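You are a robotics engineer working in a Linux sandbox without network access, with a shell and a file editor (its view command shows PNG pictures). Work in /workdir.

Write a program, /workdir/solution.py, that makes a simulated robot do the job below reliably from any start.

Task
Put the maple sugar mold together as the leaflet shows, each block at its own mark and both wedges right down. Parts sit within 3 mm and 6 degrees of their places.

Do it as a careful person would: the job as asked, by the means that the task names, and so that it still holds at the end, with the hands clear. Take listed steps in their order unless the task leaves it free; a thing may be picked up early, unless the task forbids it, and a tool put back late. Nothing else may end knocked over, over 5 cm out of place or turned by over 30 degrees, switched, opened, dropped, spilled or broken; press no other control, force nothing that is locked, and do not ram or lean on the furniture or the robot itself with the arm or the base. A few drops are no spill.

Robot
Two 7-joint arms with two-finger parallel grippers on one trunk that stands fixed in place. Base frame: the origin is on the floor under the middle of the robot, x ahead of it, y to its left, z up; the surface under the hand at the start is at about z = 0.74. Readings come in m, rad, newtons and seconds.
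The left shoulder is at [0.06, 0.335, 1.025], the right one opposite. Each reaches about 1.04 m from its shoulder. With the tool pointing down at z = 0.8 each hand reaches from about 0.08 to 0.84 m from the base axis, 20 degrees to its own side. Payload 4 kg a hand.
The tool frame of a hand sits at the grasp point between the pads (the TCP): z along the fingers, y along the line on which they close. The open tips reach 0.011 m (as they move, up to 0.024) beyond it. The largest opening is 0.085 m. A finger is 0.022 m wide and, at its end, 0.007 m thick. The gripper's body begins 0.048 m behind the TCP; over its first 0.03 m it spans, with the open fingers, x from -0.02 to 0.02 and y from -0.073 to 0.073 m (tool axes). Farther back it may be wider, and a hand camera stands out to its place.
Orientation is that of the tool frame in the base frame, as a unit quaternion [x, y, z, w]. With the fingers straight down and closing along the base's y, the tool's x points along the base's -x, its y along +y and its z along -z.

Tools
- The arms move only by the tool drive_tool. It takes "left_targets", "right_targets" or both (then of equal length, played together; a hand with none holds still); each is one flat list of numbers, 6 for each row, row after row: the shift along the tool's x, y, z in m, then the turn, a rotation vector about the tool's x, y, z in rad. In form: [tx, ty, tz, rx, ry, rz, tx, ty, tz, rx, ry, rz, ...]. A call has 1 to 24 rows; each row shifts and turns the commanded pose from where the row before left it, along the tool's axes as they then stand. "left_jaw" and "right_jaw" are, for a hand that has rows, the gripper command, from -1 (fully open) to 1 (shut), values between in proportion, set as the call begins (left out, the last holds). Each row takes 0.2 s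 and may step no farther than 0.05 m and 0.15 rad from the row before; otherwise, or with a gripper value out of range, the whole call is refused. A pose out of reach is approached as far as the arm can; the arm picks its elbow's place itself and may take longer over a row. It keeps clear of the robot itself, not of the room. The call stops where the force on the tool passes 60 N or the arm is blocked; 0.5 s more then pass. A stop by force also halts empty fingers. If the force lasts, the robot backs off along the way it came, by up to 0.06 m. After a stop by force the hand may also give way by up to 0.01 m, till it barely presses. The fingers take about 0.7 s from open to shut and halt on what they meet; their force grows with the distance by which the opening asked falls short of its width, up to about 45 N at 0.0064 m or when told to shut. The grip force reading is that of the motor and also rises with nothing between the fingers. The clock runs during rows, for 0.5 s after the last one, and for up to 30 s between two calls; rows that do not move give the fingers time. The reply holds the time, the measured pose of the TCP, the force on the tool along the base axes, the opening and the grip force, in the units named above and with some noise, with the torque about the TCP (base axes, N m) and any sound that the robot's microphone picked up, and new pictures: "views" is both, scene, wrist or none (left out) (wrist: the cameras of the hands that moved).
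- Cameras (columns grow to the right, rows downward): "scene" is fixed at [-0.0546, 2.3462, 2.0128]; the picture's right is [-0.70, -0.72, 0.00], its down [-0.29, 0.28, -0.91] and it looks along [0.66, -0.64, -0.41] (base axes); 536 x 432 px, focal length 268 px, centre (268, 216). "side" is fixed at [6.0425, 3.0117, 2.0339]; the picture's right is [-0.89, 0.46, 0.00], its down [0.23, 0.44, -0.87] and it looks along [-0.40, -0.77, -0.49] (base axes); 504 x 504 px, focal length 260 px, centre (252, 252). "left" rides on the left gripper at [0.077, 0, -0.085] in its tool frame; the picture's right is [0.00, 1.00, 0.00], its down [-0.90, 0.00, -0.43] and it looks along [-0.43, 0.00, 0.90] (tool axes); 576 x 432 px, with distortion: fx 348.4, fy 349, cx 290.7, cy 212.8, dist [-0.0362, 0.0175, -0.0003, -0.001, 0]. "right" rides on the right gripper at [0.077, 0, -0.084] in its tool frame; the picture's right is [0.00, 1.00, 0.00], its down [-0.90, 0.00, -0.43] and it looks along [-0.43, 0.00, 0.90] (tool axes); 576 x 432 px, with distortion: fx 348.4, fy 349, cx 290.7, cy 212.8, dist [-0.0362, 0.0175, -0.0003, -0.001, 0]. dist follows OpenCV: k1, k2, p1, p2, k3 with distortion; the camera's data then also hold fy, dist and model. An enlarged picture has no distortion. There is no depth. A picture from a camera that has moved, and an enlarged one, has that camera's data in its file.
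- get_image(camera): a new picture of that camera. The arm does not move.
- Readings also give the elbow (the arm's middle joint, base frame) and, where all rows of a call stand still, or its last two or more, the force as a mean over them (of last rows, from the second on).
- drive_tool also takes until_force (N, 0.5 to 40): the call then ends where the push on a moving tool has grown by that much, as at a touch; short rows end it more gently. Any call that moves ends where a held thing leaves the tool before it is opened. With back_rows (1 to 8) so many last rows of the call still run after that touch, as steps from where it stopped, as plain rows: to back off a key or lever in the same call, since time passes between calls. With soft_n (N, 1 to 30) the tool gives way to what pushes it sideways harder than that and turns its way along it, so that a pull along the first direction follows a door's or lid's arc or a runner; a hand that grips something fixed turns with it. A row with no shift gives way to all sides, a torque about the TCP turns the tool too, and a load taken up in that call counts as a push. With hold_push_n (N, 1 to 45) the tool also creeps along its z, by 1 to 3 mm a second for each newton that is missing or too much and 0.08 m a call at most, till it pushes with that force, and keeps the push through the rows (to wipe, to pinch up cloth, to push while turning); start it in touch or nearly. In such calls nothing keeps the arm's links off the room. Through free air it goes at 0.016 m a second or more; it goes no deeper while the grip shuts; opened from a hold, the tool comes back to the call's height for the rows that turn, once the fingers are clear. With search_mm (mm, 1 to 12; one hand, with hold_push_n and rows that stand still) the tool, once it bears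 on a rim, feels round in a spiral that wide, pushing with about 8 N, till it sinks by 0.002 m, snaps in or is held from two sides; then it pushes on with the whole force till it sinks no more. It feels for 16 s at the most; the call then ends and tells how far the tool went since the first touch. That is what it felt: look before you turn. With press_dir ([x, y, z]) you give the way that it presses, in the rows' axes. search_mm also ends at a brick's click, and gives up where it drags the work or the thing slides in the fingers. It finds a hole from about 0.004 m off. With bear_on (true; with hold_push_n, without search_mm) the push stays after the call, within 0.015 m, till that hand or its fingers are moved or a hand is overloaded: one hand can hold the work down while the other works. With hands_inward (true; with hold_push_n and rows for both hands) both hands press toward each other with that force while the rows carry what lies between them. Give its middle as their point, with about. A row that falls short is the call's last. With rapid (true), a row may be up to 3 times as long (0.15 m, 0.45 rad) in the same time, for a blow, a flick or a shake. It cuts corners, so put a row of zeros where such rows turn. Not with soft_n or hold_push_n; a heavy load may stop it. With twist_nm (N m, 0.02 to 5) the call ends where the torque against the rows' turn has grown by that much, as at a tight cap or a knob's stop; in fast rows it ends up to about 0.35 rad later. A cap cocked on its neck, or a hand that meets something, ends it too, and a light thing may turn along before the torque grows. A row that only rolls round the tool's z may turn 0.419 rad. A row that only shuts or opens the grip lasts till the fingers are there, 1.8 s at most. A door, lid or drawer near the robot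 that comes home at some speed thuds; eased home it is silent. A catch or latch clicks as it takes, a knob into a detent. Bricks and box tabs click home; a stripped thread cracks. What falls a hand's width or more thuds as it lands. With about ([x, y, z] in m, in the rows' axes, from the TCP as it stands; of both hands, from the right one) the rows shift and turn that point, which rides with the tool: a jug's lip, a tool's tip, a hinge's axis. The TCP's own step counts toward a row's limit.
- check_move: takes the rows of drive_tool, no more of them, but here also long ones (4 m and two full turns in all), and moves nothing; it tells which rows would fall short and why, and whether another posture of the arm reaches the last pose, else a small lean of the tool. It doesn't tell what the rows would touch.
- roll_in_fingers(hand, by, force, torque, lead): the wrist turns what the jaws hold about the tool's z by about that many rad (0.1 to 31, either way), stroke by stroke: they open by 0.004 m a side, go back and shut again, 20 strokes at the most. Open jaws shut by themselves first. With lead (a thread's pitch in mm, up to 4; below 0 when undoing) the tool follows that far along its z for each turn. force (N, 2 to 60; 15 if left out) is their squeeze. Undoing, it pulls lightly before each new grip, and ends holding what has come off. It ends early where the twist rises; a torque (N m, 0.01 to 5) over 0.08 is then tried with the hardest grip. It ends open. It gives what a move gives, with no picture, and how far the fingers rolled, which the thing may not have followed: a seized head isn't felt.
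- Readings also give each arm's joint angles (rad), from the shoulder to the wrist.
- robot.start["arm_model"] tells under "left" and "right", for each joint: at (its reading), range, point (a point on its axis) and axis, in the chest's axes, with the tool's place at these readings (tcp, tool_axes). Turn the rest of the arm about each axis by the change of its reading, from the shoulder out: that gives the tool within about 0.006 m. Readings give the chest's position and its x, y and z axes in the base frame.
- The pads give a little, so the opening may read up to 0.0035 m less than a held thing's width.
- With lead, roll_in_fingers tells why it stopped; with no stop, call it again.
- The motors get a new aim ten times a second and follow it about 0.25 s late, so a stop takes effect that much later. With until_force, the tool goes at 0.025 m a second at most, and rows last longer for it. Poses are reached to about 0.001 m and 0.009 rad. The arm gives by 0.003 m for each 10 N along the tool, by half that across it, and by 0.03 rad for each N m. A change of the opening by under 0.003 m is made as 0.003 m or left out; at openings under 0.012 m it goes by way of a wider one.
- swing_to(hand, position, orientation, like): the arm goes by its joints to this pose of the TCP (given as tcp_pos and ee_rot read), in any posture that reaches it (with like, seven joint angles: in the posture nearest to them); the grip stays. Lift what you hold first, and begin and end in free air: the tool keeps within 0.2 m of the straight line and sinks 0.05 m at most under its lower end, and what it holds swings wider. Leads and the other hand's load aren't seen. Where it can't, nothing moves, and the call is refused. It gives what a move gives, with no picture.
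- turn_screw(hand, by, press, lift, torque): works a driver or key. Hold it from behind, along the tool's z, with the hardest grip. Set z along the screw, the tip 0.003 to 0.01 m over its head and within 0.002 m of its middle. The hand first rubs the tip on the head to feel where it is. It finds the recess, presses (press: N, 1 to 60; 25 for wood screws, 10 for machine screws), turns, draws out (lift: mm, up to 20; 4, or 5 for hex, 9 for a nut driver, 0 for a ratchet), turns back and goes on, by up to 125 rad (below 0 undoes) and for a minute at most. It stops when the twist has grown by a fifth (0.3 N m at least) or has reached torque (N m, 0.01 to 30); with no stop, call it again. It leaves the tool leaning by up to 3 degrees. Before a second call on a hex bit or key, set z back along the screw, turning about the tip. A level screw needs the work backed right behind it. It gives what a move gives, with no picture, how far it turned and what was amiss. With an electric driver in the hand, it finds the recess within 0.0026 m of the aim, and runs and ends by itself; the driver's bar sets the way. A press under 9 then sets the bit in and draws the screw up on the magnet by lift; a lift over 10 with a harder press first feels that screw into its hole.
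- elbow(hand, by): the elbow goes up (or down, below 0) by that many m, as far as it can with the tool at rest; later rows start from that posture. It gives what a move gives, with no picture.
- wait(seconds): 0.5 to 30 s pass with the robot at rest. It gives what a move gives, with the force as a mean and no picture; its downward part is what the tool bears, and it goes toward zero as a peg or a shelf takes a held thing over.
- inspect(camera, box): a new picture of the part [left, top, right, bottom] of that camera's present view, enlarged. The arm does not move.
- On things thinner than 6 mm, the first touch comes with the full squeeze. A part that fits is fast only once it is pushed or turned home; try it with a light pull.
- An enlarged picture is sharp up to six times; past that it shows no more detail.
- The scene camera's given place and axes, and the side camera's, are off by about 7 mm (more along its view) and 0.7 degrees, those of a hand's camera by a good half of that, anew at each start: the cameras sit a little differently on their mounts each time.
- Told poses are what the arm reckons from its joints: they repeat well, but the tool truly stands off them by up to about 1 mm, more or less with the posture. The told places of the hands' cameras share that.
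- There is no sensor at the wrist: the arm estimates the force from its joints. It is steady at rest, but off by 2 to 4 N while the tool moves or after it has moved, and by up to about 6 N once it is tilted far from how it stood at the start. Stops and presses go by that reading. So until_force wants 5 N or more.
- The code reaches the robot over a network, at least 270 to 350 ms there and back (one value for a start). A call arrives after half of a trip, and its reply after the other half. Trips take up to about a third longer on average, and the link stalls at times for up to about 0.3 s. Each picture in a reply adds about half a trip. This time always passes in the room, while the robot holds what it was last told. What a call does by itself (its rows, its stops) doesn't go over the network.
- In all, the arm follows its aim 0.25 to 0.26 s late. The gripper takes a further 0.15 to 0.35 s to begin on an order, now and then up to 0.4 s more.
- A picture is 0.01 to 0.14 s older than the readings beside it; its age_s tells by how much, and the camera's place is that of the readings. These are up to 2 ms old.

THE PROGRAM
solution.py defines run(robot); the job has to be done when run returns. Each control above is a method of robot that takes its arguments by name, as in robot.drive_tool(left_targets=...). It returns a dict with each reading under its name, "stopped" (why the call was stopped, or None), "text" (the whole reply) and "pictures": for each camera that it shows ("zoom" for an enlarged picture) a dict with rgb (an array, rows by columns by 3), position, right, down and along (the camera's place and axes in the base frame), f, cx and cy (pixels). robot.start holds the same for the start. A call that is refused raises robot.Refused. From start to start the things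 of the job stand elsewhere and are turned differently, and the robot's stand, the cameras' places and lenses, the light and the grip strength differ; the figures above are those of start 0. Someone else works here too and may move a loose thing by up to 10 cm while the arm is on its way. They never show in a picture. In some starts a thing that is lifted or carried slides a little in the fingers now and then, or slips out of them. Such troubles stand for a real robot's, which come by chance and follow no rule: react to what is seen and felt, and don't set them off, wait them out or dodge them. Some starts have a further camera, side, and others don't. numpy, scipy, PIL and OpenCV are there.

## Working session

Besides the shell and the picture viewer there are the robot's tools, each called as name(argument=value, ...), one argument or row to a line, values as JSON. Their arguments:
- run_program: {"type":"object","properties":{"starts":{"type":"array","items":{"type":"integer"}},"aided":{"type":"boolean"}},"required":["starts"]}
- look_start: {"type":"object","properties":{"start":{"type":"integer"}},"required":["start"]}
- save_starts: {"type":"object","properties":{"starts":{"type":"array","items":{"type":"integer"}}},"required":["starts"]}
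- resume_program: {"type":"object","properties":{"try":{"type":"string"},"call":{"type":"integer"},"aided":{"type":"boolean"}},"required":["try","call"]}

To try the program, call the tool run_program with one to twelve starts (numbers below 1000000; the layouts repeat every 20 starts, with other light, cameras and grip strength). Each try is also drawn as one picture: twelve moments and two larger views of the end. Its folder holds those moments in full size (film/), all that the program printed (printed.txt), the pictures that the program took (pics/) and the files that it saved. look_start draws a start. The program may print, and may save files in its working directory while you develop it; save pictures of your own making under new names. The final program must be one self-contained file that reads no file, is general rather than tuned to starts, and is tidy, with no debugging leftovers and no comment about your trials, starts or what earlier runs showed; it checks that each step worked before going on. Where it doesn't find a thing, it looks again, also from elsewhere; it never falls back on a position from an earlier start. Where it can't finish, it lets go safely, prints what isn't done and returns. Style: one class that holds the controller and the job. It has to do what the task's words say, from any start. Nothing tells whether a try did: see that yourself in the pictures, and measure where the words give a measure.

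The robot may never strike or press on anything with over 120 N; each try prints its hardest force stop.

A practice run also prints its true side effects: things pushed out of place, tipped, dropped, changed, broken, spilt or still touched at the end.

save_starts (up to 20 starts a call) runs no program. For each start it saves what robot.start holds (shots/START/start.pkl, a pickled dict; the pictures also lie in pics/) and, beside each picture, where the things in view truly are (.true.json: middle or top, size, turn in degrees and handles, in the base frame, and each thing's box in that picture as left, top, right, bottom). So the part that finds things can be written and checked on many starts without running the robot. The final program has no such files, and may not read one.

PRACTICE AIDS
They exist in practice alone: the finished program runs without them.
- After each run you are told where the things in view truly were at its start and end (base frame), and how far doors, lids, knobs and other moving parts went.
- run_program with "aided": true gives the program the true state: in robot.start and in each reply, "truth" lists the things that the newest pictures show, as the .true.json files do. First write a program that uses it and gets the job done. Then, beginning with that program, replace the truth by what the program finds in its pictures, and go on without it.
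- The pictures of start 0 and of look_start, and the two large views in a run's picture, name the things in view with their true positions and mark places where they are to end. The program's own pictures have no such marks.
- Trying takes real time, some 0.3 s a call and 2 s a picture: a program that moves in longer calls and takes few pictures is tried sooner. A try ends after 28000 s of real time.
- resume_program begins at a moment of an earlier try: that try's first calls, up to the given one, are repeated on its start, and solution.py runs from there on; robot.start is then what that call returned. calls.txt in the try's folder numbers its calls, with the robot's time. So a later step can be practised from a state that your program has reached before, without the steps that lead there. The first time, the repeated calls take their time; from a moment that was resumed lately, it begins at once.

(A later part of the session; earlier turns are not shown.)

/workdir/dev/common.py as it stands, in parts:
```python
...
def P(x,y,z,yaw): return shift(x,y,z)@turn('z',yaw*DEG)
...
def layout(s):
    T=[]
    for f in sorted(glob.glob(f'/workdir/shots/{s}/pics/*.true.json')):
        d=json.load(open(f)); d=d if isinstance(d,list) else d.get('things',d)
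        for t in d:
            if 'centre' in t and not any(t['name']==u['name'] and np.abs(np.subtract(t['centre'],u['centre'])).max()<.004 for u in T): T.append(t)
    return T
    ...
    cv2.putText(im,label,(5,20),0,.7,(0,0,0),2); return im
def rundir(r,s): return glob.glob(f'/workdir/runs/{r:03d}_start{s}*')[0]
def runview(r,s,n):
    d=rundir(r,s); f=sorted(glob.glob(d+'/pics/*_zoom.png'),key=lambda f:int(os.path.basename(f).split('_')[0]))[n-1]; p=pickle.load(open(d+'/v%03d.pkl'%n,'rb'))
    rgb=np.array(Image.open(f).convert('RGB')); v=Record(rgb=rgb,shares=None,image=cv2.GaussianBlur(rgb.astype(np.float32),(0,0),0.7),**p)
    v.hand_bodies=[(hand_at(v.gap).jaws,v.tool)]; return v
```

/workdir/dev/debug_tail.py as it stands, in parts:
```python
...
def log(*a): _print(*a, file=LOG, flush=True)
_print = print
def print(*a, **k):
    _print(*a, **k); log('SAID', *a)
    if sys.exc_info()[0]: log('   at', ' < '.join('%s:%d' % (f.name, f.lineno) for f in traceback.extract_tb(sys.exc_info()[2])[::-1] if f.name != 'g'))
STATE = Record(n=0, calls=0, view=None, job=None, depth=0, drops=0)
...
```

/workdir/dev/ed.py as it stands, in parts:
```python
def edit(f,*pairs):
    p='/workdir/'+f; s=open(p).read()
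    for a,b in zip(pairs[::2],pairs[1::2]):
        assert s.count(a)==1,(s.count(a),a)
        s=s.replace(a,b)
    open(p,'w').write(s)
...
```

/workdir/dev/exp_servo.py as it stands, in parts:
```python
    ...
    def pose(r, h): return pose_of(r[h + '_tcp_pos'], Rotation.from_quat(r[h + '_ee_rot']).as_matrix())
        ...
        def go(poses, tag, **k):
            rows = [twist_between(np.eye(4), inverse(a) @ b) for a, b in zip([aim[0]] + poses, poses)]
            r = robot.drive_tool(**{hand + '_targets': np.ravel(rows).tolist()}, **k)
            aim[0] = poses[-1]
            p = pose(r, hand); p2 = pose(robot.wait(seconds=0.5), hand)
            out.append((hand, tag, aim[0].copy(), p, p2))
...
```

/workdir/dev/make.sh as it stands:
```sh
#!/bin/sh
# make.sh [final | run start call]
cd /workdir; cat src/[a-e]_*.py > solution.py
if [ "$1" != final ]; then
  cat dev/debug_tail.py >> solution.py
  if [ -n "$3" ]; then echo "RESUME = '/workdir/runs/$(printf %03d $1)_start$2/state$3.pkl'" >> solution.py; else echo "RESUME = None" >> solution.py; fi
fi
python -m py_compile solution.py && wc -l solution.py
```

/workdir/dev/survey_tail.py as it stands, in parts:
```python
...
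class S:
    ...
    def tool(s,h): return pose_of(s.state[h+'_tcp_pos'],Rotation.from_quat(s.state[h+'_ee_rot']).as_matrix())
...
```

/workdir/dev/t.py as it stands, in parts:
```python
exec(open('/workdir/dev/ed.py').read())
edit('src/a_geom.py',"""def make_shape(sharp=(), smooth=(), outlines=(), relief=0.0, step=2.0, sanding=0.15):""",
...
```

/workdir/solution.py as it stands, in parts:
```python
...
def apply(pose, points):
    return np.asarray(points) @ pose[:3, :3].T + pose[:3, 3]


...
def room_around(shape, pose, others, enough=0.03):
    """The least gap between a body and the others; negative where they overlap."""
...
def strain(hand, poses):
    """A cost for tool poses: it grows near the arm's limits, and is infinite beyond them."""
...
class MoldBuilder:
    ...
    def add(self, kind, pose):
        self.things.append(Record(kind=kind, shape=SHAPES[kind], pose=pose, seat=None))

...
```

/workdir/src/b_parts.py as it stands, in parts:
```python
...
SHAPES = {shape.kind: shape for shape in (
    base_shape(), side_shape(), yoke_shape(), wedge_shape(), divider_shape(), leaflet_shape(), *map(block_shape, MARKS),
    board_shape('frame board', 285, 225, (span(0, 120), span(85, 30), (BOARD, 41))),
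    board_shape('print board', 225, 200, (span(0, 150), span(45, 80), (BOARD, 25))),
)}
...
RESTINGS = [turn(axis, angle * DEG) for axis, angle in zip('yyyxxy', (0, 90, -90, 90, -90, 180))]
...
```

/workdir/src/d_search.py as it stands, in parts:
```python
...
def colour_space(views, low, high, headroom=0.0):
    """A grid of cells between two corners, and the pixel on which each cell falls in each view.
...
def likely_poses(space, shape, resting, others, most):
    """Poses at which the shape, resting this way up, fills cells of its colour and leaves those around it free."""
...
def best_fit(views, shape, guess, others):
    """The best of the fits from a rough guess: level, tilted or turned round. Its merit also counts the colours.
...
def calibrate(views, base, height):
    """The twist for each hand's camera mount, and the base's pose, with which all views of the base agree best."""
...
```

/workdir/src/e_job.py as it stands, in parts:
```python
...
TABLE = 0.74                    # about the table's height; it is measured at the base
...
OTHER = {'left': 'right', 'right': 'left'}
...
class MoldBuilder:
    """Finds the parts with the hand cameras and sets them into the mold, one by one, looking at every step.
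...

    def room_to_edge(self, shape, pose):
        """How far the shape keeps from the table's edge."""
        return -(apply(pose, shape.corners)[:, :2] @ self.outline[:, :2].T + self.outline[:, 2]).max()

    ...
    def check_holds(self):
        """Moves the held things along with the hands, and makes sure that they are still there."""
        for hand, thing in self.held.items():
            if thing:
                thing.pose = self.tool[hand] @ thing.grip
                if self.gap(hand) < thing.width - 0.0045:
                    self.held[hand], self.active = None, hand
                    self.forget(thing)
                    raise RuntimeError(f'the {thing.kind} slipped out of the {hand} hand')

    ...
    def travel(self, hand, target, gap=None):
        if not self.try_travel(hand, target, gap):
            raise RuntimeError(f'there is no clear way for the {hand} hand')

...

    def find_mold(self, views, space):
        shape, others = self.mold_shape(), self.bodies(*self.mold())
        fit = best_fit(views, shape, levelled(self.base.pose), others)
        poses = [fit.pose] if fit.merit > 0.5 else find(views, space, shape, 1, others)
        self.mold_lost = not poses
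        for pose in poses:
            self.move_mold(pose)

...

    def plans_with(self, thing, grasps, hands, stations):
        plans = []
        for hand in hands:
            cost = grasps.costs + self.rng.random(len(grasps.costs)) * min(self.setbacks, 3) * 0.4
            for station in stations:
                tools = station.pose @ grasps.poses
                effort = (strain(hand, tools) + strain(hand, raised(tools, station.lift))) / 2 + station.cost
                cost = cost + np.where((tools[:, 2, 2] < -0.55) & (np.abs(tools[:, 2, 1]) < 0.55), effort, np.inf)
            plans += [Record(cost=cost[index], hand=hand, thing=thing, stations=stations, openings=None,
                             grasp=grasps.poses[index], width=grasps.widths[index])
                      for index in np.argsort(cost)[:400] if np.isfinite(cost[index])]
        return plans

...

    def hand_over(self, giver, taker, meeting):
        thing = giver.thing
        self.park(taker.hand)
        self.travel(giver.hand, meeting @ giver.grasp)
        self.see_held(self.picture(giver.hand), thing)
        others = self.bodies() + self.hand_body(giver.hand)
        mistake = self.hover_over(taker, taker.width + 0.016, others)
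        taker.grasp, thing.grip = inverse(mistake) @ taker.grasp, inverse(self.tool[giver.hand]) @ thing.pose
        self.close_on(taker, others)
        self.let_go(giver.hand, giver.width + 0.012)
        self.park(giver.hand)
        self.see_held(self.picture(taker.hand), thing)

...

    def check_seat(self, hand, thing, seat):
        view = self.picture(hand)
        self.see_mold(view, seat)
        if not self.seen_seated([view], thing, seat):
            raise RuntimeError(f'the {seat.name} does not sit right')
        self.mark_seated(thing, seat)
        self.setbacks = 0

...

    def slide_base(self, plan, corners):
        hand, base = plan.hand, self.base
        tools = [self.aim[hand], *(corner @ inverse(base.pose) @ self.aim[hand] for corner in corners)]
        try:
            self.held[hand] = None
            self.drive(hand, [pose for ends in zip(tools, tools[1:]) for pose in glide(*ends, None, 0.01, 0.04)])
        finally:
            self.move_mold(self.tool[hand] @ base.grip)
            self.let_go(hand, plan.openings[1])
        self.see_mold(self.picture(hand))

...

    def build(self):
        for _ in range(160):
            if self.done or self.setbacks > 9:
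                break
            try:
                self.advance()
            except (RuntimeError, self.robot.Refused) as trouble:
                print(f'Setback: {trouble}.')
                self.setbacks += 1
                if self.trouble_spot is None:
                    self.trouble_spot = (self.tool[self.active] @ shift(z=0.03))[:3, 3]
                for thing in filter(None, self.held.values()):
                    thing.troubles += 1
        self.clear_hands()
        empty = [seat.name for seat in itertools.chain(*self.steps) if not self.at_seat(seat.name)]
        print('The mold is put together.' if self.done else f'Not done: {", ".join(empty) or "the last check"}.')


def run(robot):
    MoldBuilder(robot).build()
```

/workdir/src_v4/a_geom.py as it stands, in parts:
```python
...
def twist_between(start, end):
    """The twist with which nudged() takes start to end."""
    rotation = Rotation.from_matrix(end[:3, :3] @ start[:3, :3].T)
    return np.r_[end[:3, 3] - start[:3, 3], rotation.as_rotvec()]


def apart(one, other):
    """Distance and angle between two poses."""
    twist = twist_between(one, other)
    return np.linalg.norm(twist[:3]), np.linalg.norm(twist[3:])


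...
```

run_program(
  starts=[102,104,110],
)

```text
start 102: the program ran to its end; ended at 14 s after 5 calls; force stops 0; side effects: none; picture: runs/024_start102/film.png
truly, at the start (base frame, m): mold base middle [0.583, -0.117, 0.771], turned 179.0 degrees; tree block middle [0.476, -0.469, 0.76], turned 178.0 degrees; heart block middle [0.516, -0.282, 0.757], turned 90.0 degrees; star block middle [0.507, -0.405, 0.76], turned -90.0 degrees; divider middle [0.61, -0.345, 0.783], turned -90.0 degrees; divider middle [0.61, -0.405, 0.783], turned -90.0 degrees; divider middle [0.61, -0.465, 0.783], turned -90.0 degrees; mold side middle [0.485, 0.2, 0.773], turned -90.0 degrees; yoke middle [0.62, 0.337, 0.768], turned -43.0 degrees; wedge middle [0.66, 0.235, 0.781], turned -90.0 degrees; mold side middle [0.537, 0.2, 0.773], turned 90.0 degrees; yoke middle [0.692, 0.076, 0.751], turned -132.0 degrees; wedge middle [0.66, 0.165, 0.781], turned -90.0 degrees; mold frame board middle [0.575, 0.2, 0.76], turned -90.0 degrees; mold print board middle [0.565, -0.405, 0.752], turned -90.0 degrees; sugar mold leaflet middle [0.845, -0.104, 0.873], turned -89.0 degrees
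truly, at the end (base frame, m): mold base middle [0.583, -0.117, 0.771], turned 179.0 degrees; tree block middle [0.476, -0.469, 0.76], turned 178.0 degrees; heart block middle [0.516, -0.282, 0.757], turned 90.0 degrees; star block middle [0.507, -0.405, 0.76], turned -90.0 degrees; divider middle [0.61, -0.345, 0.783], turned -90.0 degrees; divider middle [0.61, -0.405, 0.783], turned -90.0 degrees; divider middle [0.61, -0.465, 0.783], turned -90.0 degrees; mold side middle [0.485, 0.2, 0.773], turned -90.0 degrees; yoke middle [0.62, 0.337, 0.768], turned -43.0 degrees; wedge middle [0.66, 0.235, 0.781], turned -90.0 degrees; mold side middle [0.537, 0.2, 0.773], turned 90.0 degrees; yoke middle [0.692, 0.076, 0.751], turned -132.0 degrees; wedge middle [0.66, 0.165, 0.781], turned -90.0 degrees; battery charger middle [0.46, 0.68, 0.89], turned 90.0 degrees; mold print board middle [0.565, -0.405, 0.752], turned -90.0 degrees; lamp battery middle [0.63, 0.62, 0.881], turned -86.0 degrees
[array([ 0.2,  0.6, -0.5,  1.2,  0.3,  1.4,  2.4]), array([ 2.1, -0.6,  1.4,  1.6,  0.6,  1.6,  2.5])] [[0.3021, 0.2828, 1.366], [0.179, -0.5341, 1.3731]] 0.0
[array([-0.4,  0.1, -0.2,  1.8,  0. ,  1.2,  2.2]), array([-0.6,  0.1, -0.4,  1.8,  0.1,  1.2,  2.2])] [[0.0929, 0.3521, 1.444], [0.0918, -0.3602, 1.443]] 13.9

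start 104: the program ran to its end; ended at 14 s after 5 calls; force stops 0; side effects: none; picture: runs/024_start104/film.png
truly, at the start (base frame, m): mold base middle [0.734, 0.082, 0.771], turned 89.0 degrees; tree block middle [0.523, -0.265, 0.749], turned 60.0 degrees; heart block middle [0.566, -0.115, 0.76], turned 157.0 degrees; star block middle [0.607, -0.205, 0.76], turned -90.0 degrees; divider middle [0.71, -0.145, 0.783], turned -90.0 degrees; divider middle [0.71, -0.205, 0.783], turned -90.0 degrees; divider middle [0.71, -0.265, 0.783], turned -90.0 degrees; mold side middle [0.582, 0.403, 0.773], turned -90.0 degrees; yoke middle [0.753, 0.544, 0.768], turned 34.0 degrees; mold side middle [0.634, 0.402, 0.773], turned 90.0 degrees; yoke middle [0.731, 0.278, 0.773], turned 108.0 degrees; battery charger middle [0.56, 0.88, 0.89], turned 90.0 degrees; mold print board middle [0.665, -0.205, 0.752], turned -90.0 degrees; lamp battery middle [0.73, 0.82, 0.881], turned -86.0 degrees; lamp battery middle [0.73, 0.9, 0.881], turned -83.0 degrees; wind-up lantern middle [0.53, 1.1, 0.947], turned 90.0 degrees
truly, at the end (base frame, m): mold base middle [0.734, 0.082, 0.771], turned 89.0 degrees; tree block middle [0.523, -0.265, 0.749], turned 60.0 degrees; heart block middle [0.566, -0.115, 0.76], turned 157.0 degrees; star block middle [0.607, -0.205, 0.76], turned -90.0 degrees; divider middle [0.71, -0.145, 0.783], turned -90.0 degrees; divider middle [0.71, -0.205, 0.783], turned -90.0 degrees; divider middle [0.71, -0.265, 0.783], turned -90.0 degrees; mold side middle [0.582, 0.403, 0.773], turned -90.0 degrees; yoke middle [0.753, 0.544, 0.768], turned 34.0 degrees; mold side middle [0.634, 0.402, 0.773], turned 90.0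 degrees; yoke middle [0.731, 0.278, 0.773], turned 108.0 degrees; mold frame board middle [0.672, 0.402, 0.76], turned -90.0 degrees
[array([-0.9,  0.4, -0. ,  1.4,  0. ,  1.3, -2.3]), array([ 0.3,  0.4, -0.4,  1.4,  0.1,  1.4,  2.5])] [[0.164, 0.47, 1.408], [0.209, -0.295, 1.417]] 0.0
[array([-1.3,  0.3, -1.3,  1.8,  0.3,  1.2,  1.8]), array([-0.3,  0.1,  0. ,  1.9,  0. ,  1.2,  2.2])] [[0.0826, 0.454, 1.4271], [0.095, -0.3448, 1.4441]] 13.5

start 110: the program ran to its end; ended at 13 s after 5 calls; force stops 0; side effects: none; picture: runs/024_start110/film.png
truly, at the start (base frame, m): mold base middle [0.669, -0.12, 0.771], turned 24.0 degrees; tree block middle [0.518, -0.456, 0.755], turned -59.0 degrees; heart block middle [0.605, -0.329, 0.76], turned -95.0 degrees; star block middle [0.599, -0.402, 0.76], turned -95.0 degrees; divider middle [0.707, -0.351, 0.783], turned -95.0 degrees; divider middle [0.702, -0.411, 0.783], turned -95.0 degrees; divider middle [0.697, -0.471, 0.783], turned -95.0 degrees; mold side middle [0.582, 0.319, 0.773], turned 89.0 degrees; yoke middle [0.677, 0.244, 0.773], turned -174.0 degrees; wedge middle [0.764, 0.247, 0.781], turned -87.0 degrees; mold side middle [0.627, 0.33, 0.773], turned 95.0 degrees; yoke middle [0.708, 0.102, 0.773], turned -97.0 degrees; wedge middle [0.768, 0.177, 0.781], turned -87.0 degrees; mold print board middle [0.657, -0.407, 0.752], turned -95.0 degrees; mold frame board middle [0.681, 0.208, 0.76], turned -87.0 degrees
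truly, at the end (base frame, m): mold base middle [0.669, -0.12, 0.771], turned 24.0 degrees; tree block middle [0.518, -0.456, 0.755], turned -59.0 degrees; heart block middle [0.605, -0.329, 0.76], turned -95.0 degrees; star block middle [0.599, -0.402, 0.76], turned -95.0 degrees; divider middle [0.707, -0.351, 0.783], turned -95.0 degrees; divider middle [0.702, -0.411, 0.783], turned -95.0 degrees; divider middle [0.697, -0.471, 0.783], turned -95.0 degrees; mold side middle [0.582, 0.319, 0.773], turned 89.0 degrees; yoke middle [0.677, 0.244, 0.773], turned -174.0 degrees; wedge middle [0.764, 0.247, 0.781], turned -87.0 degrees; mold side middle [0.627, 0.33, 0.773], turned 95.0 degrees; yoke middle [0.708, 0.102, 0.773], turned -97.0 degrees; wedge middle [0.768, 0.177, 0.781], turned -87.0 degrees; battery charger middle [0.56, 0.68, 0.89], turned 90.0 degrees; mold print board middle [0.657, -0.407, 0.752], turned -95.0 degrees; lamp battery middle [0.73, 0.62, 0.881], turned -86.0 degrees
[array([ 0.1,  0.6, -0.6,  1.3,  0.3,  1.4,  2.5]), array([ 0.6,  0.7,  1.3,  1.5, -0.6,  1.4, -2.4])] [[0.287, 0.3221, 1.379], [0.289, -0.1959, 1.352]] 0.0
[array([-0.5,  0.1, -0.3,  1.8,  0. ,  1.2,  2.2]), array([ 0. ,  0.1,  0.3,  1.9, -0. ,  1.2,  2.3])] [[0.0939, 0.3568, 1.443], [0.099, -0.3361, 1.444]] 13.3
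```

```bash
cd /workdir && sed -i "s#def rundir(r,s): return glob.glob(f'/workdir/runs/{r:03d}_start{s}\*')\[0\]#def rundir(r,s): return (glob.glob(f'/workdir/runs/{r:03d}_start{s}') or glob.glob(f'/workdir/runs/{r:03d}_start{s}_*'))[0]#" dev/common.py && cat > dev/base1.py <<'EOF'
exec(open('/workdir/dev/common.py').read())
import re
sh=SHAPES['base']
for r,ss in ((18,(0,2,3,7,11,12)),(20,(1,4,5,6,10,16,17,22)),(21,(28,29,33,34,35,36,38,39,42))):
  for s in ss:
    V=[runview(r,s,n) for n in range(1,11)]
    t=[x for x in layout(s%20) if x['name']=='mold base'][0]
    space=colour_space(V,(0.2,-0.72,0.742),(1.05,0.72,0.83),0.02)
    F=sorted([best_fit(V,sh,g,[]) for g in likely_poses(space,sh,RESTINGS[0],[],9)],key=lambda f:-f.merit)
    T=P(*t['centre'][:2],.74,t['yaw']); ok=lambda f: apart(f.pose,T)[0]<.02 and apart(f.pose,T)[1]<.05
    good=[f for f in F if ok(f)]; bad=[f for f in F if not ok(f)]
    tw,b=calibrate(V,F[0].pose,TABLE)
    print(r,s,'good',len(good),'%.2f'%good[0].merit if good else '-','bad %.2f'%bad[0].merit if bad else '', (twist_between(T,b)*np.array([1e3]*3+[57]*3)).round(1))
EOF
python dev/base1.py
```

```text
18 0 good 6 0.93 bad 0.47 [-0.2  1.3  0.2 -0.  -0.   0.1]
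18 2 good 3 0.92 bad 0.35 [ 0.3  0.2  0.2 -0.   0.   0.2]
18 3 good 3 0.92 bad 0.40 [ 0.1  0.3 -0.4  0.   0.  -0.1]
18 7 good 4 0.90 bad 0.46 [-0.2  0.5 -0.1 -0.  -0.  -0.4]
18 11 good 3 0.76 bad 0.36 [-0.1 -0.2 -0.7  0.  -0.   0.1]
18 12 good 4 0.89 bad 0.41 [ 0.2 -0.6 -0.2 -0.   0.  -0.5]
20 1 good 4 0.92 bad 0.52 [-0.  -0.4  0.  -0.  -0.   0.5]
20 4 good 3 0.83 bad 0.47 [-1.2  1.1 -0.2 -0.  -0.   0. ]
20 5 good 3 0.90 bad 0.49 [-0.2  1.4  0.1 -0.  -0.   0.5]
20 6 good 5 0.78 bad 0.39 [ 0.2  0.8  0.4  0.  -0.   0.6]
20 10 good 2 0.88 bad 0.41 [-0.1 -1.2  0.1 -0.   0.  -0.2]
20 16 good 3 0.92 bad 0.39 [ 0.1 -0.5  0.2 -0.  -0.   0.3]
20 17 good 4 0.89 bad 0.43 [-0.9  0.6 -0.  -0.   0.  -0.2]
20 22 good 3 0.93 bad 0.37 [ 1.1  0.3  0.  -0.   0.   0.2]
21 28 good 3 0.89 bad 0.41 [ 1.2  1.7  0.  -0.  -0.  -0.1]
21 29 good 3 0.73 bad 0.47 [-0.   0.6  0.1 -0.   0.   0. ]
21 33 good 5 0.88 bad 0.44 [ 1.2  0.3 -0.2  0.  -0.   0.2]
21 34 good 3 0.90 bad 0.47 [ 0.1  0.6  0.  -0.  -0.  -0.4]
21 35 good 4 0.94 bad 0.47 [-0.3 -0.2 -0.1 -0.   0.   0.2]
21 36 good 3 0.92 bad 0.45 [-0.3 -0.7 -0.3 -0.  -0.   0.3]
21 38 good 3 0.90 bad 0.49 [ 0.  -0.1  0.  -0.   0.   0.3]
21 39 good 5 0.89 bad 0.47 [-0.4  0.6 -0.4  0.   0.   0.5]
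21 42 good 4 0.92 bad 0.44 [ 0.9 -0.4 -0.  -0.  -0.   0.1]
```

```bash
cd /workdir && dev/make.sh final && awk 'length>120{print FILENAME":"FNR": "length": "$0}' src/*.py; python - <<'EOF'
import ast,re
s=open('/workdir/solution.py').read(); t=ast.parse(s)
names=set()
for n in ast.walk(t):
    if isinstance(n,(ast.FunctionDef,)): names.add(n.name)
    if isinstance(n,ast.Name) and isinstance(n.ctx,ast.Store): names.add(n.id)
    if isinstance(n,ast.arg): names.add(n.arg)
    if isinstance(n,ast.keyword) and n.arg: names.add(n.arg)
    if isinstance(n,ast.alias): names.add((n.asname or n.name))
print([n for n in names if len(re.findall(r'\b%s\b'%re.escape(n),s))<2])
for f in ast.walk(t):
    if isinstance(f,ast.FunctionDef):
        st={n.id for n in ast.walk(f) if isinstance(n,ast.Name) and isinstance(n.ctx,ast.Store)}|{a.arg for a in f.args.args}
        ld={n.id for n in ast.walk(f) if isinstance(n,ast.Name) and isinstance(n.ctx,ast.Load)}
        if st-ld-{'_','self'}: print(f.name,st-ld-{'_','self'})
print([f.name for f in ast.walk(t) if isinstance(f,ast.FunctionDef) and not ast.get_docstring(f) and f.end_lineno-f.lineno>5])
EOF
grep -n "information\|\.solids\|\.unpadded\|\.headroom" solution.py | wc -l
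```

```text
1768 solution.py
src/e_job.py:294: 121:         """A picture from the hand at rest. The camera's told axes give the tool's turn more finely than the readings."""
src/e_job.py:602: 121:             if min(*rooms, room_around(shape, pose, others), apply(pose, shape.corners)[:, 2].min() - self.table) > 0.02:
src/e_job.py:611: 122:         self.travel(plan.hand, next((pose for pose in poses if np.isfinite(strain(plan.hand, pose))), poses[-1]), opening)
['orientation', 'loss', 'press_dir', '__init__', 'run', 'seconds', 'f_scale', 'x_scale', 'mode', 'method', 'indexing', 'search_mm', 'borderMode', 'hold_push_n']
['base_shape', 'hand_mask', 'misfits', '__init__', 'find_mold', 'plans_with', 'hand_over', 'check_seat', 'slide_base', 'build']
9
```

```bash
cd /workdir && for d in runs/01[6-8]_* runs/02[01]_*; do echo "$d: $(grep Setback $d/printed.txt | sed 's/Setback: the //' | cut -c1-48 | uniq -c | tr -s ' ' | tr '\n' ';')"; done
```

```text
runs/016_start0: 
runs/017_start9:  1 yoke slipped out of the left hand.; 1 yoke slipped out of the right hand.;
runs/018_start0: 
runs/018_start11:  1 jaws did not close on the tree as they should.;
runs/018_start12: 
runs/018_start2:  1 side slipped out of the left hand.; 1 divider slipped out of the right hand.; 1 left hand did not get where it should: None.; 1 right hand did not get where it should: None.; 5 left hand did not get where it should: None.;
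runs/018_start3:  1 tree is not where it was.;
runs/018_start7: 
runs/020_start1: 
runs/020_start10: 
runs/020_start16:  10 wedge cannot be gripped where it lies.;
runs/020_start17:  2 plain-edge side is out of its seat.;
runs/020_start22:  1 base is not where it was.; 10 star-end wedge does not go in.;
runs/020_start4:  1 mold is not where it was.; 1 divider slipped out of the right hand.; 1 star-end yoke is out of its seat.; 1 wedge slipped out of the left hand.;
runs/020_start5: 
runs/020_start6: 
runs/021_start28:  3 star-end wedge does not go in.; 1 Setback: there is no place to put the wedge down;
runs/021_start29:  2 base is not to be seen.;
runs/021_start33: 
runs/021_start34: 
runs/021_start35: 
runs/021_start36: 
runs/021_start38: 
runs/021_start39: 
runs/021_start42: 
```

```bash
cd /workdir && cat > /tmp/e4.py <<'EOF'
exec(open('/workdir/dev/ed.py').read())
edit('src/e_job.py',
'''"""A picture from the hand at rest. The camera's told axes give the tool's turn more finely than the readings."""''',
'''"""A picture from the hand at rest. The camera's told axes give the tool's turn finer than the readings do."""''',
"""            if min(*rooms, room_around(shape, pose, others), apply(pose, shape.corners)[:, 2].min() - self.table) > 0.02:
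""","""            if min(*rooms, self.room_for_part(shape, pose, others)) > 0.02:
""",
"""        self.travel(plan.hand, next((pose for pose in poses if np.isfinite(strain(plan.hand, pose))), poses[-1]), opening)
""","""        hover = next((pose for pose in poses if np.isfinite(strain(plan.hand, pose))), poses[-1])
        self.travel(plan.hand, hover, opening)
""",
"""            if thing:
                lowest = apply(pose @ thing.grip, thing.shape.corners)[:, 2].min() - self.table
                least = min(least, lowest, room_around(thing.shape, pose @ thing.grip, others))
            return least
""","""            return min(least, self.room_for_part(thing.shape, pose @ thing.grip, others)) if thing else least
""",
"""    def room_to_edge(self""","""    def room_for_part(self, shape, pose, others):
        return min(room_around(shape, pose, others), apply(pose, shape.corners)[:, 2].min() - self.table)

    def room_to_edge(self""",
"""    def find_mold(self, views, space):
""","""    def find_mold(self, views, space):
        \"\"\"Finds the base with all that sits on it: where it was, or else anywhere in the space.\"\"\"
""",
"""    def plans_with(self, thing, grasps, hands, stations):
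""","""    def plans_with(self, thing, grasps, hands, stations):
        \"\"\"The easiest of these grasps for each hand. After setbacks, chance has a say so that others get tried.\"\"\"
""",
"""    def hand_over(self, giver, taker, meeting):
""","""    def hand_over(self, giver, taker, meeting):
        \"\"\"Passes the held thing to the other hand in the air.\"\"\"
""",
"""    def check_seat(self, hand, thing, seat):
""","""    def check_seat(self, hand, thing, seat):
        \"\"\"Looks whether the part that was just let go sits right.\"\"\"
""",
"""    def slide_base(self, plan, corners):
""","""    def slide_base(self, plan, corners):
        \"\"\"Draws the gripped base over the table through these poses, and lets go.\"\"\"
""",
"""    def build(self):
""","""    def build(self):
        \"\"\"Works on until the mold is whole or setbacks follow each other without end, and says how it stands.\"\"\"
""")
s=open('/workdir/dev/debug_tail.py').read()
s=s.replace("def run(robot):\n","""_drive = MoldBuilder.drive
DICE = np.random.default_rng()
def dropping(self, hand, poses, gap=None, **options):
    t = self.held[hand]
    if DROPS and t and t.kind != 'base' and not self.held[OTHER[hand]] and sys._getframe(1).f_code.co_name == 'try_travel' and STATE.drops < DROPS[0] and DICE.random() < DROPS[1].get(t.kind, 0.15) and self.tool[hand][2, 3] < 0.9 and poses[-1][2, 3] < 0.9:
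        STATE.drops += 1; k = DICE.integers(1, len(poses) + 1)
        _drive(self, hand, poses[:k]); log('DROP', t.kind, t.pose[:3, 3], k, len(poses)); _print('DROP', t.kind)
        _drive(self, hand, [self.aim[hand]], t.width + 0.012); _drive(self, hand, [self.aim[hand]], 0); raise RuntimeError('caught again')
    _drive(self, hand, poses, gap, **options)
MoldBuilder.drive = dropping
DROPS = None
def run(robot):
""")
open('/workdir/dev/debug_tail.py','w').write(s)
EOF
python /tmp/e4.py && dev/make.sh && echo "DROPS = (5, dict(side=.4, divider=.3, yoke=.35, wedge=.4, tree=.25, heart=.25, star=.25))" >> solution.py
```

```text
1900 solution.py
```

run_program(
  starts=[100,101,103,105,106,107],
)

```text
start 100: the program ran to its end; ended at 1231 s after 760 calls; force stops 0; side effects: none; picture: runs/025_start100/film.png
truly, at the start (base frame, m): mold base middle [0.504, -0.006, 0.771], turned -180.0 degrees; tree block middle [0.413, -0.384, 0.749], turned 95.0 degrees; heart block middle [0.522, -0.175, 0.756], turned -85.0 degrees; star block middle [0.525, -0.304, 0.76], turned 45.0 degrees; divider middle [0.61, -0.245, 0.783], turned -90.0 degrees; divider middle [0.61, -0.305, 0.783], turned -90.0 degrees; divider middle [0.61, -0.365, 0.783], turned -90.0 degrees; mold side middle [0.508, 0.32, 0.773], turned -90.0 degrees; yoke middle [0.62, 0.391, 0.773], turned 0.0 degrees; wedge middle [0.683, 0.354, 0.781], turned -90.0 degrees; mold side middle [0.56, 0.32, 0.773], turned 90.0 degrees; yoke middle [0.62, 0.247, 0.773], turned 0.0 degrees; wedge middle [0.683, 0.284, 0.781], turned -90.0 degrees; mold frame board middle [0.598, 0.32, 0.76], turned -90.0 degrees; mold print board middle [0.565, -0.305, 0.752], turned -90.0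 degrees; sugar mold leaflet middle [0.847, 0.077, 0.873], turned -92.0 degrees
truly, at the end (base frame, m): mold base middle [0.505, -0.007, 0.771], turned -180.0 degrees; tree block middle [0.563, -0.01, 0.767], turned 180.0 degrees; heart block middle [0.505, -0.01, 0.767], turned -180.0 degrees; star block middle [0.447, -0.011, 0.767], turned -180.0 degrees; divider middle [0.475, -0.009, 0.788], turned 0.0 degrees; divider middle [0.534, -0.01, 0.788], turned -180.0 degrees; divider middle [0.417, -0.009, 0.788], turned 0.0 degrees; mold side middle [0.504, 0.027, 0.78], turned -180.0 degrees; yoke middle [0.617, -0.006, 0.793], turned 180.0 degrees; wedge middle [0.618, 0.041, 0.804], turned 179.0 degrees; mold side middle [0.504, -0.047, 0.78], turned 0.0 degrees; yoke middle [0.391, -0.006, 0.793], turned 180.0 degrees; wedge middle [0.392, 0.04, 0.804], turned 179.0 degrees; mold print board middle [0.565, -0.305, 0.752], turned -90.0 degrees; mold frame board middle [0.598, 0.32, 0.76], turned -90.0 degrees; battery charger middle [0.46, 0.78, 0.89], turned 90.0 degrees
DROP tree
Setback: the tree slipped out of the right hand.
DROP tree
Setback: the tree slipped out of the right hand.
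Setback: the tree is not where it was.
DROP side
Setback: caught again.
Setback: the side slipped out of the left hand.
DROP divider
Setback: the divider slipped out of the right hand.
DROP divider
Setback: the divider slipped out of the right hand.
The mold is put together.
seated 12 t 1231.2 cpu 110 rail 0.24 edge 0.60

start 101: the program ran to its end; ended at 2172 s after 1377 calls; force stops 0; side effects: none; picture: runs/025_start101/film.png
truly, at the start (base frame, m): mold base middle [0.618, -0.004, 0.771], turned -84.0 degrees; tree block middle [0.438, -0.325, 0.749], turned 3.0 degrees; heart block middle [0.454, -0.191, 0.757], turned -135.0 degrees; star block middle [0.507, -0.305, 0.76], turned -90.0 degrees; divider middle [0.61, -0.245, 0.783], turned -90.0 degrees; divider middle [0.61, -0.305, 0.783], turned -90.0 degrees; divider middle [0.61, -0.365, 0.783], turned -90.0 degrees; mold side middle [0.506, 0.318, 0.773], turned -89.0 degrees; yoke middle [0.617, 0.391, 0.773], turned 1.0 degrees; mold side middle [0.558, 0.319, 0.773], turned 91.0 degrees; yoke middle [0.619, 0.247, 0.773], turned 1.0 degrees; wedge middle [0.681, 0.285, 0.781], turned -89.0 degrees; mold print board middle [0.565, -0.305, 0.752], turned -90.0 degrees; mold frame board middle [0.596, 0.319, 0.76], turned -89.0 degrees; sugar mold leaflet middle [0.833, -0.091, 0.873], turned -88.0 degrees
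truly, at the end (base frame, m): mold base middle [0.569, 0.007, 0.771], turned -90.0 degrees; tree block middle [0.572, 0.065, 0.767], turned -90.0 degrees; heart block middle [0.572, 0.008, 0.767], turned -89.0 degrees; star block middle [0.572, -0.051, 0.767], turned -90.0 degrees; divider middle [0.573, -0.021, 0.788], turned -89.0 degrees; divider middle [0.572, 0.037, 0.788], turned -90.0 degrees; mold side middle [0.609, 0.008, 0.78], turned 90.0 degrees; yoke middle [0.617, 0.391, 0.773], turned 1.0 degrees; mold side middle [0.534, 0.008, 0.78], turned -90.0 degrees; yoke middle [0.619, 0.247, 0.773], turned 1.0 degrees; wedge middle [0.681, 0.285, 0.781], turned -89.0 degrees; mold print board middle [0.565, -0.304, 0.752], turned -90.0 degrees; mold frame board middle [0.596, 0.319, 0.76], turned -89.0 degrees; battery charger middle [0.46, 0.78, 0.89], turned 90.0 degrees
DROP tree
Setback: the tree slipped out of the right hand.
Setback: the star is not where it was.
Setback: the star is not where it was.
Setback: the star is not where it was.
Setback: the star is not where it was.
DROP divider
Setback: the divider slipped out of the right hand.
Setback: no part for the divider after the star is to be seen.
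Setback: the jaws did not close on the divider as they should.
Setback: the jaws did not close on the divider as they should.
Setback: no part for the divider after the star is to be seen.
Setback: the divider is not where it was.
Setback: the divider is not where it was.
Setback: no part for the divider after the star is to be seen.
Setback: the divider is not where it was.
Setback: the jaws did not close on the divider as they should.
Not done: divider after the star, tree-end yoke, star-end yoke, tree-end wedge, star-end wedge.
seated 7 t 2171.8 cpu 589 rail 0.34 edge 0.61

start 103: the program ran to its end; ended at 1453 s after 860 calls; force stops 0; side effects: none; picture: runs/025_start103/film.png
truly, at the start (base frame, m): mold base middle [0.565, -0.118, 0.771], turned -19.0 degrees; tree block middle [0.47, -0.457, 0.749], turned -126.0 degrees; heart block middle [0.572, -0.318, 0.76], turned -166.0 degrees; star block middle [0.557, -0.405, 0.76], turned -90.0 degrees; divider middle [0.66, -0.345, 0.783], turned -90.0 degrees; divider middle [0.66, -0.405, 0.783], turned -90.0 degrees; divider middle [0.66, -0.465, 0.783], turned -90.0 degrees; mold side middle [0.552, 0.207, 0.773], turned -88.0 degrees; yoke middle [0.647, 0.313, 0.768], turned -174.0 degrees; mold side middle [0.604, 0.209, 0.773], turned 92.0 degrees; yoke middle [0.666, 0.139, 0.773], turned 2.0 degrees; wedge middle [0.728, 0.179, 0.781], turned -88.0 degrees; mold frame board middle [0.642, 0.211, 0.76], turned -88.0 degrees; mold print board middle [0.615, -0.405, 0.752], turned -90.0 degrees
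truly, at the end (base frame, m): mold base middle [0.453, -0.04, 0.771], turned -20.0 degrees; tree block middle [0.399, -0.018, 0.767], turned -19.0 degrees; heart block middle [0.453, -0.037, 0.767], turned -20.0 degrees; star block middle [0.508, -0.057, 0.767], turned -19.0 degrees; divider middle [0.536, -0.066, 0.788], turned -19.0 degrees; divider middle [0.481, -0.047, 0.788], turned -19.0 degrees; divider middle [0.427, -0.027, 0.788], turned -20.0 degrees; mold side middle [0.442, -0.072, 0.78], turned -20.0 degrees; yoke middle [0.559, -0.079, 0.793], turned -20.0 degrees; wedge middle [0.543, -0.122, 0.804], turned -21.0 degrees; mold side middle [0.466, -0.003, 0.78], turned 161.0 degrees; yoke middle [0.346, -0.004, 0.793], turned -19.0 degrees; wedge middle [0.33, -0.048, 0.804], turned -20.0 degrees; battery charger middle [0.51, 0.68, 0.89], turned 90.0 degrees; mold print board middle [0.615, -0.405, 0.752], turned -90.0 degrees; lamp battery middle [0.68, 0.62, 0.881], turned -86.0 degrees
DROP tree
Setback: the tree slipped out of the right hand.
Setback: the marked-edge side does not sit right.
DROP side
Setback: the side slipped out of the left hand.
DROP side
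Setback: the side slipped out of the left hand.
DROP side
Setback: the side slipped out of the left hand.
DROP side
Setback: the side slipped out of the right hand.
The mold is put together.
seated 12 t 1452.6 cpu 145 rail 0.16 edge 0.50

start 105: the program ran to its end; ended at 1244 s after 682 calls; force stops 0; side effects: none; picture: runs/025_start105/film.png
truly, at the start (base frame, m): mold base middle [0.571, -0.023, 0.771], turned -121.0 degrees; tree block middle [0.477, -0.336, 0.749], turned -53.0 degrees; heart block middle [0.557, -0.231, 0.76], turned -90.0 degrees; star block middle [0.557, -0.305, 0.76], turned -90.0 degrees; divider middle [0.66, -0.245, 0.783], turned -90.0 degrees; divider middle [0.66, -0.305, 0.783], turned -90.0 degrees; divider middle [0.66, -0.365, 0.783], turned -90.0 degrees; mold side middle [0.541, 0.339, 0.773], turned -100.0 degrees; yoke middle [0.739, 0.446, 0.768], turned -34.0 degrees; mold side middle [0.611, 0.433, 0.773], turned 71.0 degrees; yoke middle [0.639, 0.249, 0.773], turned -10.0 degrees; wedge middle [0.708, 0.275, 0.781], turned -100.0 degrees; mold print board middle [0.615, -0.305, 0.752], turned -90.0 degrees; mold frame board middle [0.63, 0.324, 0.76], turned -100.0 degrees
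truly, at the end (base frame, m): mold base middle [0.573, -0.022, 0.771], turned -121.0 degrees; tree block middle [0.605, 0.026, 0.767], turned -121.0 degrees; heart block middle [0.576, -0.024, 0.767], turned -121.0 degrees; star block middle [0.546, -0.074, 0.767], turned -121.0 degrees; divider middle [0.532, -0.098, 0.788], turned 59.0 degrees; divider middle [0.59, 0.001, 0.788], turned 59.0 degrees; divider middle [0.562, -0.049, 0.788], turned 59.0 degrees; mold side middle [0.608, -0.043, 0.78], turned 59.0 degrees; yoke middle [0.615, 0.127, 0.751], turned -87.0 degrees; wedge middle [0.72, 0.343, 0.781], turned -100.0 degrees; mold side middle [0.544, -0.005, 0.78], turned -120.0 degrees; yoke middle [0.631, 0.076, 0.793], turned -121.0 degrees; wedge middle [0.708, 0.275, 0.781], turned -99.0 degrees; mold print board middle [0.615, -0.306, 0.752], turned -90.0 degrees; mold frame board middle [0.63, 0.324, 0.76], turned -100.0 degrees; battery charger middle [0.51, 0.78, 0.89], turned 90.0 degrees
DROP star
Setback: the star slipped out of the right hand.
Setback: the yoke slipped out of the left hand.
DROP yoke
Setback: the yoke slipped out of the left hand.
Setback: the yoke cannot be gripped where it lies.
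Setback: the yoke cannot be gripped where it lies.
Setback: the yoke cannot be gripped where it lies.
Setback: the yoke cannot be gripped where it lies.
Setback: the yoke cannot be gripped where it lies.
Setback: the yoke cannot be gripped where it lies.
Setback: the yoke cannot be gripped where it lies.
Setback: the yoke cannot be gripped where it lies.
Not done: star-end yoke, tree-end wedge, star-end wedge.
seated 9 t 1243.5 cpu 153 rail 0.31 edge 0.61

start 106: the program ran to its end; ended at 1551 s after 823 calls; force stops 0; side effects: none; picture: runs/025_start106/film.png
truly, at the start (base frame, m): mold base middle [0.57, -0.019, 0.771], turned 17.0 degrees; tree block middle [0.465, -0.33, 0.749], turned 5.0 degrees; heart block middle [0.521, -0.218, 0.76], turned 20.0 degrees; star block middle [0.557, -0.305, 0.76], turned -90.0 degrees; divider middle [0.66, -0.245, 0.783], turned -90.0 degrees; divider middle [0.66, -0.305, 0.783], turned -90.0 degrees; divider middle [0.66, -0.365, 0.783], turned -90.0 degrees; mold side middle [0.56, 0.311, 0.773], turned -93.0 degrees; yoke middle [0.676, 0.377, 0.773], turned -3.0 degrees; wedge middle [0.737, 0.337, 0.781], turned -93.0 degrees; mold side middle [0.637, 0.306, 0.773], turned -94.0 degrees; yoke middle [0.669, 0.233, 0.773], turned -3.0 degrees; wedge middle [0.733, 0.267, 0.781], turned -93.0 degrees; mold print board middle [0.615, -0.305, 0.752], turned -90.0 degrees; mold frame board middle [0.65, 0.307, 0.76], turned -93.0 degrees; sugar mold leaflet middle [0.89, -0.005, 0.873], turned -89.0 degrees
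truly, at the end (base frame, m): mold base middle [0.533, 0.022, 0.771], turned 22.0 degrees; tree block middle [0.478, 0.003, 0.767], turned 22.0 degrees; heart block middle [0.532, 0.025, 0.767], turned 22.0 degrees; star block middle [0.586, 0.046, 0.767], turned 22.0 degrees; divider middle [0.614, 0.057, 0.788], turned 22.0 degrees; divider middle [0.505, 0.014, 0.788], turned -158.0 degrees; divider middle [0.559, 0.035, 0.788], turned 21.0 degrees; mold side middle [0.546, -0.01, 0.78], turned 22.0 degrees; yoke middle [0.429, -0.021, 0.793], turned 22.0 degrees; wedge middle [0.656, 0.019, 0.804], turned -160.0 degrees; mold side middle [0.519, 0.059, 0.78], turned -158.0 degrees; yoke middle [0.639, 0.062, 0.793], turned 21.0 degrees; wedge middle [0.446, -0.064, 0.804], turned -158.0 degrees; mold print board middle [0.615, -0.305, 0.752], turned -90.0 degrees; battery charger middle [0.51, 0.78, 0.89], turned 90.0 degrees; mold frame board middle [0.65, 0.307, 0.76], turned -93.0 degrees
DROP divider
Setback: the divider slipped out of the right hand.
DROP divider
Setback: the divider slipped out of the right hand.
Setback: the divider cannot be gripped where it lies.
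Setback: the divider after the star does not go in.
The mold is put together.
seated 12 t 1550.9 cpu 301 rail 0.25 edge 0.60

start 107: the program ran to its end; ended at 1198 s after 728 calls; force stops 0; side effects: none; picture: runs/025_start107/film.png
truly, at the start (base frame, m): mold base middle [0.566, -0.009, 0.771], turned -19.0 degrees; tree block middle [0.426, -0.399, 0.749], turned -59.0 degrees; heart block middle [0.485, -0.225, 0.759], turned 155.0 degrees; star block middle [0.488, -0.305, 0.759], turned -9.0 degrees; divider middle [0.638, -0.236, 0.783], turned -89.0 degrees; divider middle [0.639, -0.296, 0.783], turned -89.0 degrees; divider middle [0.64, -0.356, 0.783], turned -89.0 degrees; mold side middle [0.497, 0.299, 0.773], turned -90.0 degrees; yoke middle [0.69, 0.429, 0.762], turned 27.0 degrees; wedge middle [0.672, 0.336, 0.781], turned -90.0 degrees; mold side middle [0.549, 0.3, 0.773], turned 90.0 degrees; yoke middle [0.609, 0.228, 0.773], turned 0.0 degrees; wedge middle [0.672, 0.266, 0.781], turned -90.0 degrees; mold print board middle [0.594, -0.296, 0.752], turned -89.0 degrees; mold frame board middle [0.587, 0.3, 0.76], turned -90.0 degrees
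truly, at the end (base frame, m): mold base middle [0.506, 0.018, 0.771], turned -14.0 degrees; tree block middle [0.451, 0.035, 0.767], turned -14.0 degrees; heart block middle [0.507, 0.02, 0.767], turned -14.0 degrees; star block middle [0.563, 0.006, 0.767], turned -14.0 degrees; divider middle [0.479, 0.028, 0.788], turned -14.0 degrees; divider middle [0.591, 0.0, 0.788], turned -14.0 degrees; divider middle [0.535, 0.013, 0.788], turned -14.0 degrees; mold side middle [0.498, -0.016, 0.78], turned -14.0 degrees; yoke middle [0.616, -0.011, 0.793], turned -14.0 degrees; wedge middle [0.605, -0.056, 0.804], turned -13.0 degrees; mold side middle [0.516, 0.056, 0.78], turned 166.0 degrees; yoke middle [0.397, 0.044, 0.793], turned -14.0 degrees; wedge middle [0.385, -0.002, 0.804], turned 166.0 degrees; mold frame board middle [0.587, 0.299, 0.76], turned -90.0 degrees; mold print board middle [0.594, -0.296, 0.752], turned -89.0 degrees; battery charger middle [0.46, 0.78, 0.89], turned 90.0 degrees
DROP side
Setback: the side slipped out of the left hand.
DROP side
Setback: the side slipped out of the right hand.
DROP side
Setback: the side slipped out of the right hand.
The mold is put together.
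seated 12 t 1197.4 cpu 110 rail 0.28 edge 0.62
```

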